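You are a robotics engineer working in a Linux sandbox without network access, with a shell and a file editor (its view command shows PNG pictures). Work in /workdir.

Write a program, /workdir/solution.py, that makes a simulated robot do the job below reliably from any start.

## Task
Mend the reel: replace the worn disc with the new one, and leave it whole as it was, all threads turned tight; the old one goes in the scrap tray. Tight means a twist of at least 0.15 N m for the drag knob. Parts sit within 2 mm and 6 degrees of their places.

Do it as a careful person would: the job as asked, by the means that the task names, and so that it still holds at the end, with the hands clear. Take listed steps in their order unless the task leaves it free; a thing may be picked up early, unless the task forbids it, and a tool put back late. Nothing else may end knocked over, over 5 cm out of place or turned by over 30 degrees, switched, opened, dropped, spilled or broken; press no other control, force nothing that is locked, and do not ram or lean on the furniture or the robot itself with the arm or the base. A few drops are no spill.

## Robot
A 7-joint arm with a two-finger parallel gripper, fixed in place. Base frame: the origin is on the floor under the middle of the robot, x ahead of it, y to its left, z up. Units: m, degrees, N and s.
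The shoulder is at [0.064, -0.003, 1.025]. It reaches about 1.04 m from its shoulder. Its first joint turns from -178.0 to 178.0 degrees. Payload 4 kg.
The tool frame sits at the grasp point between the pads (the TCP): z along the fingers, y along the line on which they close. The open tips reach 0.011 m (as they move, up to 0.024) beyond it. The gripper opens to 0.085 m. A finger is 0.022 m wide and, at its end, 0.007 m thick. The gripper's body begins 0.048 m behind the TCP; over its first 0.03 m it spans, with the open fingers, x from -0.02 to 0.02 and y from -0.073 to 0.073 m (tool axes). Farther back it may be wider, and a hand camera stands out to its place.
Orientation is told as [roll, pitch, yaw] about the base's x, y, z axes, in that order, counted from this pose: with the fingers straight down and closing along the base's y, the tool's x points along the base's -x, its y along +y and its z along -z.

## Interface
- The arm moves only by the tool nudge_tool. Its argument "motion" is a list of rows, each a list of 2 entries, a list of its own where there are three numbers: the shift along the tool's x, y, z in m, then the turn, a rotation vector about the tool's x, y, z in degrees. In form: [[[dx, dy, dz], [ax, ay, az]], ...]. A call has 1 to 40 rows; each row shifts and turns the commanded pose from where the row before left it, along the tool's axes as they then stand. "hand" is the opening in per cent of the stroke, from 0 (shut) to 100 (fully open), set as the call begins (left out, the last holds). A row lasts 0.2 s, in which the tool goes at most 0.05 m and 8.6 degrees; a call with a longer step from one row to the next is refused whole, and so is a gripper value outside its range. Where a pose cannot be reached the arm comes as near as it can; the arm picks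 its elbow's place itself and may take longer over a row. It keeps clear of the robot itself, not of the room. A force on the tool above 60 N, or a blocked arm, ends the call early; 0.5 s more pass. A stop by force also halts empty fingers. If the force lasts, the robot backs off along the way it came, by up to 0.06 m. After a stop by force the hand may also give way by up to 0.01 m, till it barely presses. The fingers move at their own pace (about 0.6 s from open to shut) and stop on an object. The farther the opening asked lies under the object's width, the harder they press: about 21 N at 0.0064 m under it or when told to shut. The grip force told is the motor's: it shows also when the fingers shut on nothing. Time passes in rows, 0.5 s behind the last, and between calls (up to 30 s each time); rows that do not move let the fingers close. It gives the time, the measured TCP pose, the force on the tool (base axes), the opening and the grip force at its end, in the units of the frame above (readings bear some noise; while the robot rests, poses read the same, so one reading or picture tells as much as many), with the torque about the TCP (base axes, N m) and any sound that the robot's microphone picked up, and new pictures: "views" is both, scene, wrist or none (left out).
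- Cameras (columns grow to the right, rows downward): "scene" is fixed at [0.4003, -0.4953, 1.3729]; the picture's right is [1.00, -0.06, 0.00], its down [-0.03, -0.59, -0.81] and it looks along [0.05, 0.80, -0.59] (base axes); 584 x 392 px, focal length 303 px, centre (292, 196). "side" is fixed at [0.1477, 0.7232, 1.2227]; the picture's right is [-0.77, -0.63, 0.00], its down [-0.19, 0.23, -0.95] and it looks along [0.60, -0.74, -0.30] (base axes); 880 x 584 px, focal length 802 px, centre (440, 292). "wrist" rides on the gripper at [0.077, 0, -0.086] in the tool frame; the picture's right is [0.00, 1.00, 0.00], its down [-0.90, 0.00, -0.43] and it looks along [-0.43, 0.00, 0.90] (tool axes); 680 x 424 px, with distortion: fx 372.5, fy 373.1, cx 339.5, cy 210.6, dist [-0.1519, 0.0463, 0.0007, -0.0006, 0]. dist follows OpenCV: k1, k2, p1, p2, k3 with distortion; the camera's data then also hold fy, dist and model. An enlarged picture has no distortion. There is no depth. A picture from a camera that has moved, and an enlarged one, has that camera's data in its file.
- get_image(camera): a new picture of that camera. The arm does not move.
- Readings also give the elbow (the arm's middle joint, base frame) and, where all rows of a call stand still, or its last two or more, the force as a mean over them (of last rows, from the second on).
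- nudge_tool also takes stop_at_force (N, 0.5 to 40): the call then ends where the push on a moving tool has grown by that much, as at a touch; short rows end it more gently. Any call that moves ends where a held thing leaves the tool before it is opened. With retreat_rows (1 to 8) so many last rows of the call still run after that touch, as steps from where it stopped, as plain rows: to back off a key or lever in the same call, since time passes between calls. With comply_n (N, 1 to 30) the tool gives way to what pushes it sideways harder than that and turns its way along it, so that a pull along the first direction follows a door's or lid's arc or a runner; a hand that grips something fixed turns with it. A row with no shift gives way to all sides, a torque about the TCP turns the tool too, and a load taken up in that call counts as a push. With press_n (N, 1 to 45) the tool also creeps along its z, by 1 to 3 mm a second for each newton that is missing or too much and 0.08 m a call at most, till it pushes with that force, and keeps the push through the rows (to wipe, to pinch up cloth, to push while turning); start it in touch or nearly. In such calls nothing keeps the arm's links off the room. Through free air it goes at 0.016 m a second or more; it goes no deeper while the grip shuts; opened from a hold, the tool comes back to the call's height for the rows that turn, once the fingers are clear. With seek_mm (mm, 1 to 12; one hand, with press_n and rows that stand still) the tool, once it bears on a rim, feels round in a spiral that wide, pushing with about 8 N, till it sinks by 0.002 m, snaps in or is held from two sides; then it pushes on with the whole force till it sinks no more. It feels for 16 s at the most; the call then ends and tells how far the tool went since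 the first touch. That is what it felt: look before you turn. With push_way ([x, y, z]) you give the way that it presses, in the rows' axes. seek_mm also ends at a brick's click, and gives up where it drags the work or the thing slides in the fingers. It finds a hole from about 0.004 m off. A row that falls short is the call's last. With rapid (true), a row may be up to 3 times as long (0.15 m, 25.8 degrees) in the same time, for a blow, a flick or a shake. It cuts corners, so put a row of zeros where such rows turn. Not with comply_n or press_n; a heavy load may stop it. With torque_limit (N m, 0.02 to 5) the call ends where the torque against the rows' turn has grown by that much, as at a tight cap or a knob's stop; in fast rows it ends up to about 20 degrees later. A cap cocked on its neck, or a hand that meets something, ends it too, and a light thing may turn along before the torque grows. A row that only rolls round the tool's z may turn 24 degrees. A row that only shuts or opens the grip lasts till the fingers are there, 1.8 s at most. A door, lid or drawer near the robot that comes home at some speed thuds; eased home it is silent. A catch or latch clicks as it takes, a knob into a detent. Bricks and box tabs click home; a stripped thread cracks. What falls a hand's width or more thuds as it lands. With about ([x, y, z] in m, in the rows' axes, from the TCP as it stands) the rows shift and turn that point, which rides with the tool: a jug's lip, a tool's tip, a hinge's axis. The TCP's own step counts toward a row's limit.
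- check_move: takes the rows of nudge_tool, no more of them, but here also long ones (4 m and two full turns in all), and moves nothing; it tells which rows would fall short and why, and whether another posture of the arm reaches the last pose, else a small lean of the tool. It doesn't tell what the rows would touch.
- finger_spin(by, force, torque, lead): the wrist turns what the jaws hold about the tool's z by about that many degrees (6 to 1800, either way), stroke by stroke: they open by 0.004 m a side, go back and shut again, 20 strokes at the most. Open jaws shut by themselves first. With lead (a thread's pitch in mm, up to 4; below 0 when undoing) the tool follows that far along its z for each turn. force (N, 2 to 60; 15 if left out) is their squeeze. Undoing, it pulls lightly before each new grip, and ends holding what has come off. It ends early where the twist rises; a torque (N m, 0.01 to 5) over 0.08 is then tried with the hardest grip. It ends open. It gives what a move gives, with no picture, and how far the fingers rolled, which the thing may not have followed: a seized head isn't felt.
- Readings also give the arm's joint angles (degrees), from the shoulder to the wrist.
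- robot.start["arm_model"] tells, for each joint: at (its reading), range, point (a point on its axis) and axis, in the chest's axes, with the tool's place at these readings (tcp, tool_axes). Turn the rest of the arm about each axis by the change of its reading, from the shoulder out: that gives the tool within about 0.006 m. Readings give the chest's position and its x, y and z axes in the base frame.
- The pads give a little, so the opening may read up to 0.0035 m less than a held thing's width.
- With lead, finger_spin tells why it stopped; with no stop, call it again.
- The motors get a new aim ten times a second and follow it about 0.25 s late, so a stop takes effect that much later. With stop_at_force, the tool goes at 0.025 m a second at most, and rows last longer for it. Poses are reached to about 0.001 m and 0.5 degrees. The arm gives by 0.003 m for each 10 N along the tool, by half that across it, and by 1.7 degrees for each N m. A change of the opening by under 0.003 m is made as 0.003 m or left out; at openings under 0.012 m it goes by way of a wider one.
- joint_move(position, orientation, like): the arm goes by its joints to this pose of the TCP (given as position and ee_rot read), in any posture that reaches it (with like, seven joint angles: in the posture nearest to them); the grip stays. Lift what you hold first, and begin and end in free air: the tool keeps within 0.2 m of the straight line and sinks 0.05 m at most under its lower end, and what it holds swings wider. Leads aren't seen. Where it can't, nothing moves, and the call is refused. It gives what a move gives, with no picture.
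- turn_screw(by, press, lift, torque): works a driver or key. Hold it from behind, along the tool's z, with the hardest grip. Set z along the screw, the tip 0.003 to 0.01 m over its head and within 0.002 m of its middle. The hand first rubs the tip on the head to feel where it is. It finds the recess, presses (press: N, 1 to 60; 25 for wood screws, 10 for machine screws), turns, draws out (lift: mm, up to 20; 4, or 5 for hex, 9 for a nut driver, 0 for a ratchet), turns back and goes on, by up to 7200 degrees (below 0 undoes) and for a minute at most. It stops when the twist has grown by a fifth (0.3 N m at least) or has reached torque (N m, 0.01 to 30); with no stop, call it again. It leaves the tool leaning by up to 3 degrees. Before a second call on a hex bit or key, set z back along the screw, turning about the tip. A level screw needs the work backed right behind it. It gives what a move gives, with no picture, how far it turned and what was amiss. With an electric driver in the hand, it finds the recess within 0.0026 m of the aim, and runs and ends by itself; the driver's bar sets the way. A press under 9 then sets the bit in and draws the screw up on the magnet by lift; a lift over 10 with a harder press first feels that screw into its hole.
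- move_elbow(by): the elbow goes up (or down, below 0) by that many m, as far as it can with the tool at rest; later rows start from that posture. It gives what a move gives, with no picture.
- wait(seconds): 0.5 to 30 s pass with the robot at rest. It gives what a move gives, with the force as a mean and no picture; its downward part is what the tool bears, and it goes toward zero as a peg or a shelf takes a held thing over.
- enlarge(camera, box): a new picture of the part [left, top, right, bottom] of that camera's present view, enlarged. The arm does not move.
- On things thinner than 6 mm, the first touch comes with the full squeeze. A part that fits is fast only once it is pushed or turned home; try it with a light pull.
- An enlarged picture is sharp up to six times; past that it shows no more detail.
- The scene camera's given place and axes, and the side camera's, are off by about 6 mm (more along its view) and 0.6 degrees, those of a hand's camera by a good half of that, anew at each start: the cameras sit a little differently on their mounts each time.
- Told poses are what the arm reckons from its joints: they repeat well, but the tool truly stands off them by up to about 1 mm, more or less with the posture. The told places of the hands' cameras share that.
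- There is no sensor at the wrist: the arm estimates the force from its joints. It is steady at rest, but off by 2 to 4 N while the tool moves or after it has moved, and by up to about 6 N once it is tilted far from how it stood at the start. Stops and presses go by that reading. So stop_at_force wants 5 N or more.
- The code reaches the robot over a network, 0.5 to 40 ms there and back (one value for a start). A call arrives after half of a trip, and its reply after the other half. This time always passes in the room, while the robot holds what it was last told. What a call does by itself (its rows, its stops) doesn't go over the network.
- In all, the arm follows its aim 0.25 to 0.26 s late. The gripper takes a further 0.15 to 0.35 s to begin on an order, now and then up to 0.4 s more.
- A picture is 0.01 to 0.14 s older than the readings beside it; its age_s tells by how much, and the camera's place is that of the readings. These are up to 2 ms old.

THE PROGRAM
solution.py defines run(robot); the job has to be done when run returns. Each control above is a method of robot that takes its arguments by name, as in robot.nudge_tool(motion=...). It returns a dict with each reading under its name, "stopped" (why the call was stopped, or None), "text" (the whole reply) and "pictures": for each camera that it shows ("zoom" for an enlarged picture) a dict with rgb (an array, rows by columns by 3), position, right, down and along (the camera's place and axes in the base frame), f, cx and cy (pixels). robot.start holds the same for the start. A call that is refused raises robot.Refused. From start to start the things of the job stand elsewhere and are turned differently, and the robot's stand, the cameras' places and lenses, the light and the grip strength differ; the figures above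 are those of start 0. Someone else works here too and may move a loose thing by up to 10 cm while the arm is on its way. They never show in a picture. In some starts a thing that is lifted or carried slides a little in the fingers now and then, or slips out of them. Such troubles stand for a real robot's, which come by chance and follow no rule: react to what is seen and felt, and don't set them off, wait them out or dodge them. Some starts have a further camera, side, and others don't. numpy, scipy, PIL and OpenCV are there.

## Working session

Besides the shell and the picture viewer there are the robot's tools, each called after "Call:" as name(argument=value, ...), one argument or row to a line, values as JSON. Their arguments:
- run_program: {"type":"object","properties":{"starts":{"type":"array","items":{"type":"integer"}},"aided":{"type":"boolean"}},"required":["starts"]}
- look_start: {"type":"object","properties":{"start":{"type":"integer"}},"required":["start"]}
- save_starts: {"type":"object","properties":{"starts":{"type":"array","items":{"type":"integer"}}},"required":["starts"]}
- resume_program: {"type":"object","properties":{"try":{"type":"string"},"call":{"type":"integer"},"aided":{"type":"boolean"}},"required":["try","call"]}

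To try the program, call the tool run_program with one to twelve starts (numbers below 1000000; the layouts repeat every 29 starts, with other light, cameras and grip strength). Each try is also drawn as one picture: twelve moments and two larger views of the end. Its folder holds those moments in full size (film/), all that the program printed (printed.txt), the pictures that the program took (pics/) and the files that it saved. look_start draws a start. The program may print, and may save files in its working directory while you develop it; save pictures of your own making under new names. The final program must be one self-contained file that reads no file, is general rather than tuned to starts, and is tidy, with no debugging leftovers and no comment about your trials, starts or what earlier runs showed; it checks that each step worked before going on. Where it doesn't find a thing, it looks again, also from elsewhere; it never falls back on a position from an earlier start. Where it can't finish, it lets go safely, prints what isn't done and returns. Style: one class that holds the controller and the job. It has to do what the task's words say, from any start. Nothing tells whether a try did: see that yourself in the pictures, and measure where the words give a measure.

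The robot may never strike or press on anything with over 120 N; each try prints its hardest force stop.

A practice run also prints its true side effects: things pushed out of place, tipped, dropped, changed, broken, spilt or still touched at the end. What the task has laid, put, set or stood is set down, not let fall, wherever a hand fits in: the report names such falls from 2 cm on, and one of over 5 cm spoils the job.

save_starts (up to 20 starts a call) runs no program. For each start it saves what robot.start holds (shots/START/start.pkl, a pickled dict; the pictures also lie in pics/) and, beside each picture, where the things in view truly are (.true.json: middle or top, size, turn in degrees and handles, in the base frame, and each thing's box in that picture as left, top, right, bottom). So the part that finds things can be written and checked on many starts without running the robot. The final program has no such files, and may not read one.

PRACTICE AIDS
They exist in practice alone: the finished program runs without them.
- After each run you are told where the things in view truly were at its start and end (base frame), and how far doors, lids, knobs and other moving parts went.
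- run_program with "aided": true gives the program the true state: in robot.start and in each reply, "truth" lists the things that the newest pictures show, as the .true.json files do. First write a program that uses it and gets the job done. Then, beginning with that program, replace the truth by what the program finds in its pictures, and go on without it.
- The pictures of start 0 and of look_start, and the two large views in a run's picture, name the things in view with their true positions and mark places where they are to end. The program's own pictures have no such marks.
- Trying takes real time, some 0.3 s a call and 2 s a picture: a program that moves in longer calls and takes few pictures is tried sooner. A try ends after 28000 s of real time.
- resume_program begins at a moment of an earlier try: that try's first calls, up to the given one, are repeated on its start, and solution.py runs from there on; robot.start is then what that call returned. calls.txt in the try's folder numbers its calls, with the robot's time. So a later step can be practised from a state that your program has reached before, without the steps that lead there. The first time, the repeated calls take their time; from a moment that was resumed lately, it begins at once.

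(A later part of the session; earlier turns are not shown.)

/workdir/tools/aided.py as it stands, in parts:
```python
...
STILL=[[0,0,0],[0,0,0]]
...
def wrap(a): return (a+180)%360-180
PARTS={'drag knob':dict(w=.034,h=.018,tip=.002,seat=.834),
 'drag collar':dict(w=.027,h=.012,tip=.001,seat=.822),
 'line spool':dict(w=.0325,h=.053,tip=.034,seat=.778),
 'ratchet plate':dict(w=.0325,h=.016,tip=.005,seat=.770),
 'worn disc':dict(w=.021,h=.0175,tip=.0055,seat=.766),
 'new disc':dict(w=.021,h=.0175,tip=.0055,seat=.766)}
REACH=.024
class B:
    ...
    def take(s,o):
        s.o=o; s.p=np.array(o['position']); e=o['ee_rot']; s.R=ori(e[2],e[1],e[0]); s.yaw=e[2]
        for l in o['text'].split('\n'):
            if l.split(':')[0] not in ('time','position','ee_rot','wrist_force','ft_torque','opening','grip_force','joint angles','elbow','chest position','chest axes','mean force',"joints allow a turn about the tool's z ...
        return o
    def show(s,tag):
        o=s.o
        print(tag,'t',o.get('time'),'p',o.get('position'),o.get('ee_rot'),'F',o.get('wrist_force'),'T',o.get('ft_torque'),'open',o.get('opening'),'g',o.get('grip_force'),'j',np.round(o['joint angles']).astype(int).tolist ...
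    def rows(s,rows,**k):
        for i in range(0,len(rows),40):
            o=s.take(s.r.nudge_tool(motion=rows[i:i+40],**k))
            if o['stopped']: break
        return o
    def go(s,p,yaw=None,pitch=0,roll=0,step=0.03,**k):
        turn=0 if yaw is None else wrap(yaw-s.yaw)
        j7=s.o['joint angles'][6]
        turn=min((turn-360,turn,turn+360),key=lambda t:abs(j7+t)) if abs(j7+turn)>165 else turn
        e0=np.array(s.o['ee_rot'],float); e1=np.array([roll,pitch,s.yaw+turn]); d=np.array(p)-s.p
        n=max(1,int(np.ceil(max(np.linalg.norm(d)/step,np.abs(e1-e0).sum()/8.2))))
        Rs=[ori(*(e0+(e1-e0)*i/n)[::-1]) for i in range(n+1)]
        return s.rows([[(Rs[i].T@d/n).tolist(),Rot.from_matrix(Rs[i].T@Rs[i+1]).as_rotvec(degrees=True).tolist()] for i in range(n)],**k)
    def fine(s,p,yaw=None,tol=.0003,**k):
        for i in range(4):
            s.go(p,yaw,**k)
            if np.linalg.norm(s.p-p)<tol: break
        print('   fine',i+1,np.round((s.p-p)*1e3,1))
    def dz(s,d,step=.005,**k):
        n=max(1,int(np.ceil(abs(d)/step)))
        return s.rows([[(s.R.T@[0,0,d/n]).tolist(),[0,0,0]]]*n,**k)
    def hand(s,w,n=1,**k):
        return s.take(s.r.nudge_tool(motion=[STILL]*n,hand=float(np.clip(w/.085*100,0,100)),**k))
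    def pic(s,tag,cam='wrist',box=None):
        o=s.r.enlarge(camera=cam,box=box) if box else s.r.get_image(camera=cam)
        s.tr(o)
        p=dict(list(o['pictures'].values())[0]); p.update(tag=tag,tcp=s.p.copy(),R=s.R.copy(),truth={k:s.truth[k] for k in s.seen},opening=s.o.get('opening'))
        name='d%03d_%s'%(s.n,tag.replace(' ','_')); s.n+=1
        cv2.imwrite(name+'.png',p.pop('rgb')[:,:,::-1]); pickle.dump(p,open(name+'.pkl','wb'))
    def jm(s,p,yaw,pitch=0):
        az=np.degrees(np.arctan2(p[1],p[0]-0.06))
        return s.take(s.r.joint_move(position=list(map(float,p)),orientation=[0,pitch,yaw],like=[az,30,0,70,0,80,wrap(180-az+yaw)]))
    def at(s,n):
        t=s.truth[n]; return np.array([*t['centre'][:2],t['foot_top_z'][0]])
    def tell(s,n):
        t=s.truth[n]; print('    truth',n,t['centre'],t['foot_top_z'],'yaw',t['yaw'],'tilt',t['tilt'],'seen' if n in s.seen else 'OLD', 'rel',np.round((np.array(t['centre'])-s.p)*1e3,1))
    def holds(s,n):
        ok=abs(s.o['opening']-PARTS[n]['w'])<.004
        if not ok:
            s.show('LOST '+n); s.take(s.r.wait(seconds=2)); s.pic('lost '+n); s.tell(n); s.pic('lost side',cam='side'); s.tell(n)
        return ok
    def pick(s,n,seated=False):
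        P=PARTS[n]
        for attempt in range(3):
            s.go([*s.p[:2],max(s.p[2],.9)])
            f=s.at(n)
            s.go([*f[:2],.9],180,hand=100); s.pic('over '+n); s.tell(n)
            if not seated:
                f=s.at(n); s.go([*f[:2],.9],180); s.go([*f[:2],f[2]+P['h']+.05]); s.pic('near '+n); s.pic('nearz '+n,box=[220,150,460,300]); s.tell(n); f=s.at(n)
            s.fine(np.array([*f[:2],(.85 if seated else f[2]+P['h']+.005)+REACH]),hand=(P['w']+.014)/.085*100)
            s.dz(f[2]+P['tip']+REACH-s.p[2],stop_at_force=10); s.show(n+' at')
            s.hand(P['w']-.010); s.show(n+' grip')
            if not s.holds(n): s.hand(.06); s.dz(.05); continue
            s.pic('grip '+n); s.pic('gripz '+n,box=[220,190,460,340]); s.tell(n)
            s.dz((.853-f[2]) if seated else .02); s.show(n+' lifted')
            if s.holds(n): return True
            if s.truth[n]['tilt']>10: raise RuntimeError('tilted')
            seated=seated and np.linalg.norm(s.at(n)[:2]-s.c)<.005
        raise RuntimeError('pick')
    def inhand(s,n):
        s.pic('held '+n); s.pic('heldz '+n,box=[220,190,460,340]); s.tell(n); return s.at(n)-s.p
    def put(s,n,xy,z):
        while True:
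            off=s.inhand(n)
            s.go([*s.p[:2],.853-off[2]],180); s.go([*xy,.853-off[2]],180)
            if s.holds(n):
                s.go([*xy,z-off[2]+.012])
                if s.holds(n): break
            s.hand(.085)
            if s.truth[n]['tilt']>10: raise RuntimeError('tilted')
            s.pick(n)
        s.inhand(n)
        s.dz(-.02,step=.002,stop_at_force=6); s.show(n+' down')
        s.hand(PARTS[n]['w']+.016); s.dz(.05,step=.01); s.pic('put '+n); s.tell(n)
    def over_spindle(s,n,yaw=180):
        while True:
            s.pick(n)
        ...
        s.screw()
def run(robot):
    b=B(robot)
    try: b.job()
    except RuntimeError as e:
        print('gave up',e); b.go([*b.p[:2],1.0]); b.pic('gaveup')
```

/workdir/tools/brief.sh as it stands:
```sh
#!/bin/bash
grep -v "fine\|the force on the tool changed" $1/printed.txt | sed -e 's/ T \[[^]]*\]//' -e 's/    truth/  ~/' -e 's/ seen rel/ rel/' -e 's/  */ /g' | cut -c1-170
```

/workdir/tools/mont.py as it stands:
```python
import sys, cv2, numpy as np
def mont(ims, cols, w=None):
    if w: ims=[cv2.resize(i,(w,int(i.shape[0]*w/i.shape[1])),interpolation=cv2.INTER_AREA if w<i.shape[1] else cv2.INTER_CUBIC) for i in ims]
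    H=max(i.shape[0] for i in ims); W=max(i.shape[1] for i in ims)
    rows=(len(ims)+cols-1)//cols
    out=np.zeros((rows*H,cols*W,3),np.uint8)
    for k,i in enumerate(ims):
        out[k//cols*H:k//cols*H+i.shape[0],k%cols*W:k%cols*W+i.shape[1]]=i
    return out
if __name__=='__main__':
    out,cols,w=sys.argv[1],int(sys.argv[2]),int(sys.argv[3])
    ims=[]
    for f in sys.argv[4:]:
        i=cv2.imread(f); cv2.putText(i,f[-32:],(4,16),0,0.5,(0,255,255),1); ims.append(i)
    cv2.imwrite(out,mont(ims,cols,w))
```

```bash
cd /workdir; tools/brief.sh runs/008_start2 | grep -i -A12 "line spool at t 2" | head -24;  tools/brief.sh runs/008_start2 | grep -i "drag knob" | head -20; awk '$2>285 && $2<304' runs/008_start2/calls.txt | tr '\n' ';'; echo; awk '$2>420 && $2<430' runs/008_start3/calls.txt | tr '\n' ';'; ls runs/008_start2/*.png | xargs -n1 basename | tr '\n' ' '
```

```text
line spool at t 290.2 p [0.6591, 0.1501, 0.8361] [0.1, -0.2, 179.8] F [-1.1, -0.2, 2.3] open 0.0463 g 0.0 j [15, 53, 3, 63, -2, 65, -13]
line spool grip t 291.5 p [0.6593, 0.149, 0.8365] [0.2, -0.1, 179.7] F [-0.6, -3.6, 1.4] open 0.0341 g 45.3 j [15, 53, 3, 63, -2, 65, -13]
 ~ line spool [0.66, 0.15, 0.804] [0.778, 0.831] yaw -90.0 tilt 0 rel [ 0.7 1. -32.5]
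line spool lifted t 295.2 p [0.6593, 0.1502, 0.9111] [0.1, -0.1, 179.8] F [0.6, 1.0, -1.6] open 0.0341 g 44.8 j [15, 48, 3, 57, -2, 75, -13]
 ~ line spool [0.66, 0.152, 0.879] [0.853, 0.906] yaw -90.0 tilt 0 rel [ 0.7 1.8 -32.1]
 ! 299.5 stopped in row 4: the held thing left the tool; the commanded pose is now the measured one
LOST line spool t 299.5 p [0.6811, 0.3402, 0.7995] [0.0, -0.1, -179.9] F [-0.6, -1.3, 1.6] open 0.0223 g 0.0 j [29, 71, 3, 28, -3, 81, -28]
 ~ line spool [0.681, 0.345, 0.756] [0.73, 0.783] yaw -89.0 tilt 0 rel [ -0.2 5. -43.7]
 ~ line spool [0.681, 0.345, 0.756] [0.73, 0.783] yaw -89.0 tilt 0 rel [ -0.2 5. -43.7]
 ~ line spool [0.681, 0.345, 0.756] [0.73, 0.783] yaw -89.0 tilt 0 rel [ -0.8 0. -144.2]
 ~ line spool [0.681, 0.345, 0.756] [0.73, 0.783] yaw -89.0 tilt 0 rel [ 0.3 0.4 -77.7]
line spool at t 312.9 p [0.6802, 0.3453, 0.7879] [0.0, -0.1, -179.9] F [-0.1, 0.3, 2.5] open 0.0463 g 0.0 j [30, 72, 3, 28, -3, 80, -28]
line spool grip t 314.1 p [0.6809, 0.3454, 0.7889] [0.1, -0.1, -179.9] F [-1.8, -0.1, 2.4] open 0.0341 g 44.8 j [30, 72, 3, 27, -3, 80, -28]
 ~ drag knob [0.66, 0.15, 0.87] [0.861, 0.88] yaw 10.0 tilt 2 rel [ 0.5 1.9 -18.1]
 ~ drag knob [0.661, 0.15, 0.87] [0.861, 0.88] yaw 10.0 tilt 2 rel [ 1.5 1.9 -18.1]
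 ~ drag knob [0.501, 0.231, 0.75] [0.741, 0.76] yaw 180.0 tilt 1 rel [ 0.8 1.5 -18.6]
drag knob down t 256.5 p [0.5004, 0.2302, 0.7574] [-0.2, -0.1, 179.8] F [0.8, 0.2, 5.0] open 0.0336 g 44.7 j [28, 46, 2, 96, -3, 38, -25]
 ~ drag knob [0.501, 0.232, 0.739] [0.73, 0.748] yaw 180.0 tilt 0 rel [ 1.6 2.1 -68.4]
 ~ drag knob [0.501, 0.232, 0.739] [0.73, 0.748] yaw 180.0 tilt 0 rel [ -0.3 -0.2 -160.9]
 ~ drag knob [0.463, 0.253, 0.739] [0.73, 0.748] yaw -180.0 tilt 0 rel [-37.3 21.4 -58.7]
drag knob at t 511.7 p [0.4624, 0.2522, 0.7553] [-0.2, -0.4, 180.0] F [-1.1, 0.1, 2.8] open 0.0485 g 0.1 j [32, 45, 0, 100, -1, 35, -31]
drag knob grip t 512.8 p [0.4624, 0.2521, 0.7552] [-0.2, -0.4, 180.0] F [-1.0, 0.0, 2.9] open 0.0245 g 0.1 j [32, 45, 0, 100, -1, 35, -31]
LOST drag knob t 512.8 p [0.4624, 0.2521, 0.7552] [-0.2, -0.4, 180.0] F [-1.0, 0.0, 2.9] open 0.0245 g 0.1 j [32, 45, 0, 100, -1, 35, -31]
 ~ drag knob [0.435, 0.266, 0.739] [0.73, 0.748] yaw 177.0 tilt 0 rel [-27.4 13.9 -16.3]
 ~ drag knob [0.435, 0.266, 0.739] [0.73, 0.748] yaw 177.0 tilt 0 rel [-27.4 13.9 -16.3]
 ~ drag knob [0.435, 0.266, 0.739] [0.73, 0.748] yaw 177.0 tilt 0 rel [ -0.7 0.5 -160.8]
 ~ drag knob [0.435, 0.266, 0.739] [0.73, 0.748] yaw 177.0 tilt 0 rel [ -0.2 0.1 -59. ]
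drag knob at t 529.5 p [0.4346, 0.2657, 0.756] [0.1, -0.3, -180.0] F [0.1, -0.2, 4.6] open 0.0485 g 0.1 j [36, 44, 0, 104, -1, 33, -34]
drag knob grip t 531.3 p [0.435, 0.266, 0.7561] [0.1, -0.3, -180.0] F [-0.1, 2.0, 2.4] open 0.0336 g 44.2 j [36, 44, 0, 103, -1, 33, -34]
 ~ drag knob [0.435, 0.268, 0.739] [0.73, 0.748] yaw 176.0 tilt 0 rel [ 0. 2. -17.1]
drag knob lifted t 532.7 p [0.435, 0.266, 0.7765] [0.1, -0.3, -180.0] F [-1.6, 0.4, -1.3] open 0.0336 g 44.4 j [36, 41, 1, 103, -1, 36, -34]
 ~ drag knob [0.661, 0.151, 0.862] [0.853, 0.871] yaw -94.0 tilt 1 rel [ 0.4 0.9 -17.5]
 ~ drag knob [0.661, 0.15, 0.851] [0.842, 0.861] yaw -94.0 tilt 0 rel [ 1.6 0.5 -17.4]
71 285.9 s nudge_tool;72 286.6 s nudge_tool;73 287.3 s nudge_tool;74 288.1 s nudge_tool;75 290.2 s nudge_tool;76 291.5 s nudge_tool;77 291.6 s get_image;78 291.6 s enlarge;79 295.2 s nudge_tool;80 295.2 s get_image;81 295.3 s enlarge;82 296.0 s nudge_tool;83 298.1 s nudge_tool;84 299.5 s nudge_tool;85 302.0 s wait;86 302.1 s get_image;87 302.1 s get_image;88 303.9 s nudge_tool;
203 420.7 s nudge_tool;204 421.4 s nudge_tool;205 422.9 s nudge_tool;206 424.0 s nudge_tool;207 424.0 s get_image;208 424.1 s enlarge;209 425.4 s nudge_tool;210 426.9 s nudge_tool;211 429.4 s wait;212 429.5 s get_image;213 429.5 s get_image;d000_overview.png d001_cal.png d002_cal.png d003_cal.png d004_cal.png d005_cal.png d006_cal.png d007_cal.png d008_grip_knob.png d009_gripz_knob.png d010_off_knob.png d011_held_drag_knob.png d012_heldz_drag_knob.png d013_held_drag_knob.png d014_heldz_drag_knob.png d015_put_drag_knob.png d016_over_drag_collar.png d017_grip_drag_collar.png d018_gripz_drag_collar.png d019_held_drag_collar.png d020_heldz_drag_collar.png d021_held_drag_collar.png d022_heldz_drag_collar.png d023_put_drag_collar.png d024_over_line_spool.png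 d025_grip_line_spool.png d026_gripz_line_spool.png d027_held_line_spool.png d028_heldz_line_spool.png d029_lost_line_spool.png d030_lost_side.png d031_over_line_spool.png d032_near_line_spool.png d033_nearz_line_spool.png d034_grip_line_spool.png d035_gripz_line_spool.png d036_held_line_spool.png d037_heldz_line_spool.png d038_held_line_spool.png d039_heldz_line_spool.png d040_put_line_spool.png d041_over_ratchet_plate.png d042_grip_ratchet_plate.png d043_gripz_ratchet_plate.png d044_held_ratchet_plate.png d045_heldz_ratchet_plate.png d046_held_ratchet_plate.png d047_heldz_ratchet_plate.png d048_put_ratchet_plate.png d049_tray.png d050_over_worn_disc.png d051_grip_worn_disc.png d052_gripz_worn_disc.png d053_held_worn_disc.png d054_heldz_worn_disc.png d055_held_worn_disc.png d056_heldz_worn_disc.png d057_put_worn_disc.png d058_bare.png d059_over_new_disc.png d060_near_new_disc.png d061_nearz_new_disc.png d062_grip_new_disc.png d063_gripz_new_disc.png d064_held_new_disc.png d065_heldz_new_disc.png d066_mounted_new_disc.png d067_over_ratchet_plate.png d068_near_ratchet_plate.png d069_nearz_ratchet_plate.png d070_grip_ratchet_plate.png d071_gripz_ratchet_plate.png d072_held_ratchet_plate.png d073_heldz_ratchet_plate.png d074_mounted_ratchet_plate.png d075_over_line_spool.png d076_near_line_spool.png d077_nearz_line_spool.png d078_grip_line_spool.png d079_gripz_line_spool.png d080_held_line_spool.png d081_heldz_line_spool.png d082_mounted_line_spool.png d083_over_drag_collar.png d084_near_drag_collar.png d085_nearz_drag_collar.png d086_grip_drag_collar.png d087_gripz_drag_collar.png d088_held_drag_collar.png d089_heldz_drag_collar.png d090_mounted_drag_collar.png d091_over_drag_knob.png d092_near_drag_knob.png d093_nearz_drag_knob.png d094_lost_drag_knob.png d095_lost_side.png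 d096_over_drag_knob.png d097_near_drag_knob.png d098_nearz_drag_knob.png d099_grip_drag_knob.png d100_gripz_drag_knob.png d101_held_drag_knob.png d102_heldz_drag_knob.png d103_touch_knob.png d104_turned_knob.png d105_spun_knob.png d106_spun_knob.png d107_spun_knob.png d108_end.png film.png 
```

```bash
cd /workdir/runs; python3 ../tools/mont.py ../view/a.png 3 560 $(ls 008_start3/d*lost_line*.png | head -1) $(ls 008_start3/d*lost_side*.png | head -1) $(ls 008_start3/d*near_line*.png | tail -1) 008_start2/d029_lost_line_spool.png $(ls 008_start0/d*lost_side*.png | head -1) $(ls 008_start0/d*gaveup*.png | head -1) 008_start0/d000*.png 008_start2/d000*.png 008_start3/d000*.png
```

```text
(no output)
```

View /workdir/view/a.png

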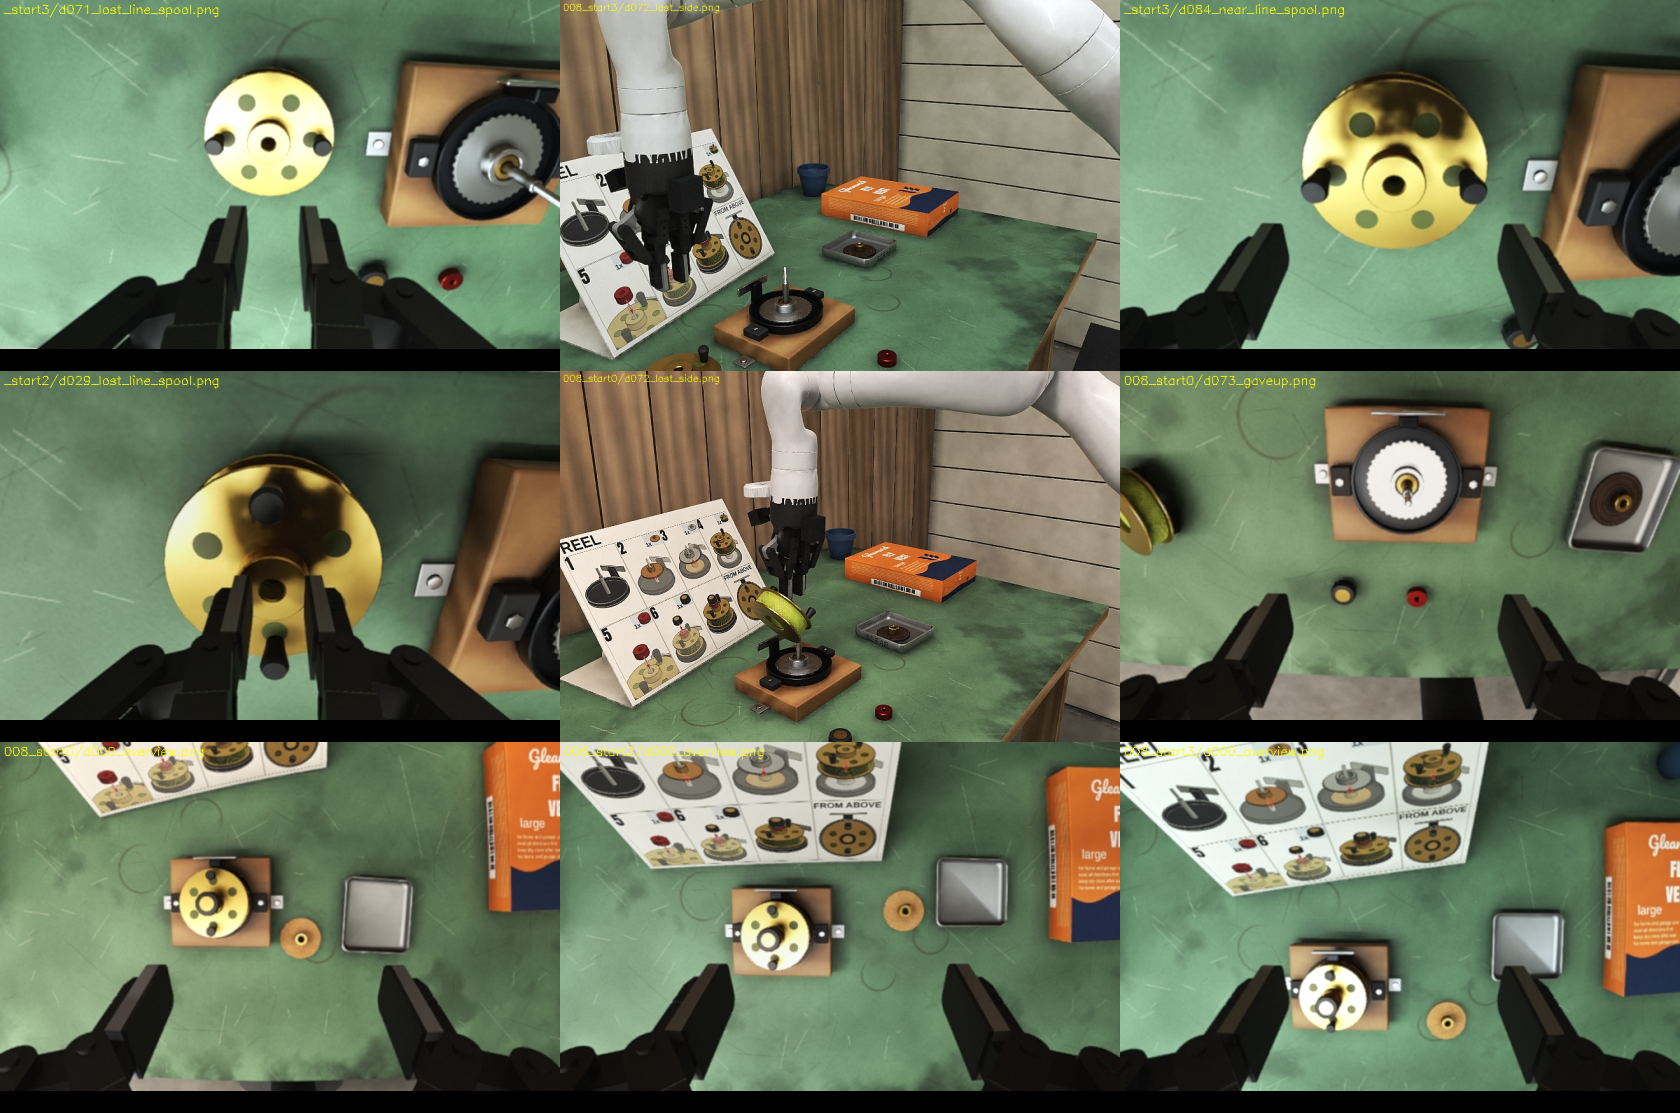

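```bash
cd /workdir; python3 - <<'E'
s=open('tools/aided.py').read()
a=s.index("    def holds(s,n):"); b=s.index("def run(robot)")
new='''    def holds(s,n):
        ok=abs(s.o['opening']-PARTS[n]['w'])<.004
        if not ok:
            s.show('LOST '+n); s.pic('lost '+n); s.tell(n); s.take(s.r.wait(seconds=2)); s.hand(.085); s.pic('lost '+n); s.tell(n); s.pic('lost side',cam='side'); s.tell(n)
            s.go(s.lim([*s.p[:2],.92]),180); s.pic('lost '+n); s.tell(n)
            f=s.at(n); s.go(s.lim([*f[:2],.92]),180); s.pic('lost '+n); s.tell(n)
            if s.truth[n]['tilt']>12: raise RuntimeError('tilted')
        return ok
    def lim(s,p):
        p=np.array(p,float); d=p[:2]-[.06,0]; r=np.sqrt(.728**2-(p[2]+.31-1.025)**2)
        if np.linalg.norm(d)>r: p[:2]=[.06,0]+d/np.linalg.norm(d)*r
        return p
    def pick(s,n,seated=False):
        P=PARTS[n]
        for attempt in range(4):
            s.go(s.lim([*s.p[:2],max(s.p[2],.89)]))
            f=s.at(n)
            s.go(s.lim([*f[:2],.89]),180,hand=100); s.pic('over '+n); s.tell(n)
            seated=np.linalg.norm(s.at(n)[:2]-s.c)<.003 and s.at(n)[2]<.845
            yaw=180
            if not seated:
                for k in range(5):
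                    f=s.at(n); s.go(s.lim([*f[:2],s.p[2]]),180); s.go([*f[:2],f[2]+P['h']+.06]); s.pic('near '+n); s.tell(n)
                    if np.linalg.norm(f-s.at(n))<.002: break
                s.pic('nearz '+n,box=[220,150,460,300]); f=s.at(n)
            if n=='line spool': yaw=180+wrap(2*(s.truth[n]['yaw']+90))/2
            s.fine(np.array([*f[:2],(.85 if seated else f[2]+P['h']+.005)+REACH]),yaw,hand=(P['w']+.014)/.085*100)
            s.dz(f[2]+P['tip']+REACH-s.p[2],stop_at_force=10); s.show(n+' at')
            s.hand(P['w']-.010); s.show(n+' grip')
            if not s.holds(n): continue
            s.pic('gripz '+n,box=[200,170,480,345]); s.tell(n); s.off=s.at(n)-s.p
            s.dz((.853-f[2]) if seated else .015); s.show(n+' lifted')
            if s.holds(n): return True
        raise RuntimeError('pick')
    def inhand(s,n):
        s.pic('heldz '+n,box=[200,170,480,345]); s.tell(n); return s.at(n)-s.p
    def put(s,n,xy,z,pitch=0):
        while True:
            off=s.inhand(n)
            s.go(s.lim([*s.p[:2],.853-off[2]]),180)
            if s.holds(n):
              s.go([*xy,.853-off[2]],180,pitch=pitch); s.show(n+' carried')
              if s.holds(n):
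                s.go([*xy,z-off[2]+.012],pitch=pitch)
                if s.holds(n): break
            s.pick(n)
        s.inhand(n)
        s.dz(-.02,step=.002,stop_at_force=6); s.show(n+' down')
        s.hand(PARTS[n]['w']+.016); s.dz(.05,step=.01); s.pic('put '+n); s.tell(n)
    def over_spindle(s,n,yaw=180):
        while True:
            s.pick(n); z=-s.off[2]
            s.go(s.lim([*s.p[:2],.853+z]),180); s.show(n+' risen')
            if s.holds(n):
                s.go([*s.c,.853+z],yaw); s.show(n+' carried')
                if s.holds(n):
                    off=s.inhand(n); off[:2]=np.where(np.abs(off[:2])<.0012,0,off[:2])
                    s.fine(np.array([*s.c,.850])-off)
                    if s.holds(n): return off
    def mount(s,n):
        P=PARTS[n]; off=s.over_spindle(n)
        goal=P['seat']-off[2]
        s.dz(goal-.004-s.p[2],step=.003,stop_at_force=10); s.show(n+' in, short by %.1f'%((s.p[2]-goal)*1e3))
        if s.p[2]-goal>.002:
            s.rows([STILL]*10,press_n=12,seek_mm=3); s.show('seek')
            s.dz(goal-.004-s.p[2],step=.003,stop_at_force=10); s.show(n+' in, short by %.1f'%((s.p[2]-goal)*1e3))
        s.hand(P['w']+.014); s.go([*s.p[:2],.89],step=.01); s.pic('mounted '+n); s.tell(n)
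    def unscrew(s):
        s.go([*s.c,.9],60,hand=55); s.fine(np.array([*s.c,.86])); 
        for i in range(14):
            s.hand(.024)
            if i==0: s.pic('gripz knob',box=[200,170,480,345])
            s.rows([[[0,0,-.001*22/360],[0,0,-22]]]*12); s.show('stroke')
            if i>=7:
                z=s.p[2]; s.dz(.003,step=.0015); s.show('pull')
                if s.p[2]>z+.002: break
                s.dz(-.003,step=.0015)
            s.hand(.046); s.rows([[[0,0,0],[0,0,24]]]*11)
        s.dz(.015); s.pic('off knob'); s.tell('drag knob')
    def job(s):
        s.jm([0.5,0.05,1.15],180); s.show('jm')
        s.go([0.62,0.02,1.16],180,pitch=22); s.show('overview'); s.pic('overview')
        s.c=c=s.at('drag knob')[:2]
        for yaw,z,dx,dy in ((180,.95,-.02,0),(180,.89,0,0),(90,.89,0,0),(90,.94,-.04,.04),(180,.92,-.03,-.05),(270,.94,-.03,-.04),(270,.89,0,0)):
            s.go(s.lim([c[0]+dx,c[1]+dy,z]),yaw); s.pic('cal')
        s.go([*c,.89],180,hand=0); s.dz(-.025,step=.002,stop_at_force=6); s.show('touch'); s.dz(.02)
        s.unscrew()
        s.put('drag knob',c+[-.17,.0],.73)
        for n,xy in (('drag collar',c+[-.17,.08]),('line spool',c+[-.07,.19]),('ratchet plate',c+[-.19,.19])):
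            s.pick(n,True); s.put(n,xy,.73)
        s.go([*s.p[:2],.89]); t=np.array(s.truth['scrap tray'].get('centre') or s.truth['scrap tray']['top'])
        s.go(s.lim([t[0],t[1],.93]),hand=100); s.pic('tray')
        s.truth.setdefault('worn disc',dict(centre=[*c,.775],foot_top_z=[.766,.783],yaw=0,tilt=0))
        s.pick('worn disc',True); t=np.array(s.truth['scrap tray'].get('centre') or s.truth['scrap tray']['top'])
        s.put('worn disc',t[:2],.734,pitch=10 if np.hypot(t[0]-.06,t[1])>.69 else 0)
        s.go(s.lim([*s.p[:2],.89])); s.go([*c,.89]); s.pic('bare')
        for n in ('new disc','ratchet plate','line spool','drag collar'): s.mount(n)
        n='drag knob'; off=s.over_spindle(n,270)
        s.dz(-.02,step=.002,stop_at_force=6); s.show('knob touch')
        s.rows([[[0,0,0],[0,0,12]]]*18,press_n=5); s.show('first turn'); s.pic('turned knob'); s.tell(n)
        s.hand(.05); s.dz(.04)
'''
open('tools/aided.py','w').write(s[:a]+new+s[b:].replace("b.go([*b.p[:2],1.0])","b.go(b.lim([*b.p[:2],1.0]))"))
E
cp tools/aided.py solution.py
```

```text
(no output)
```

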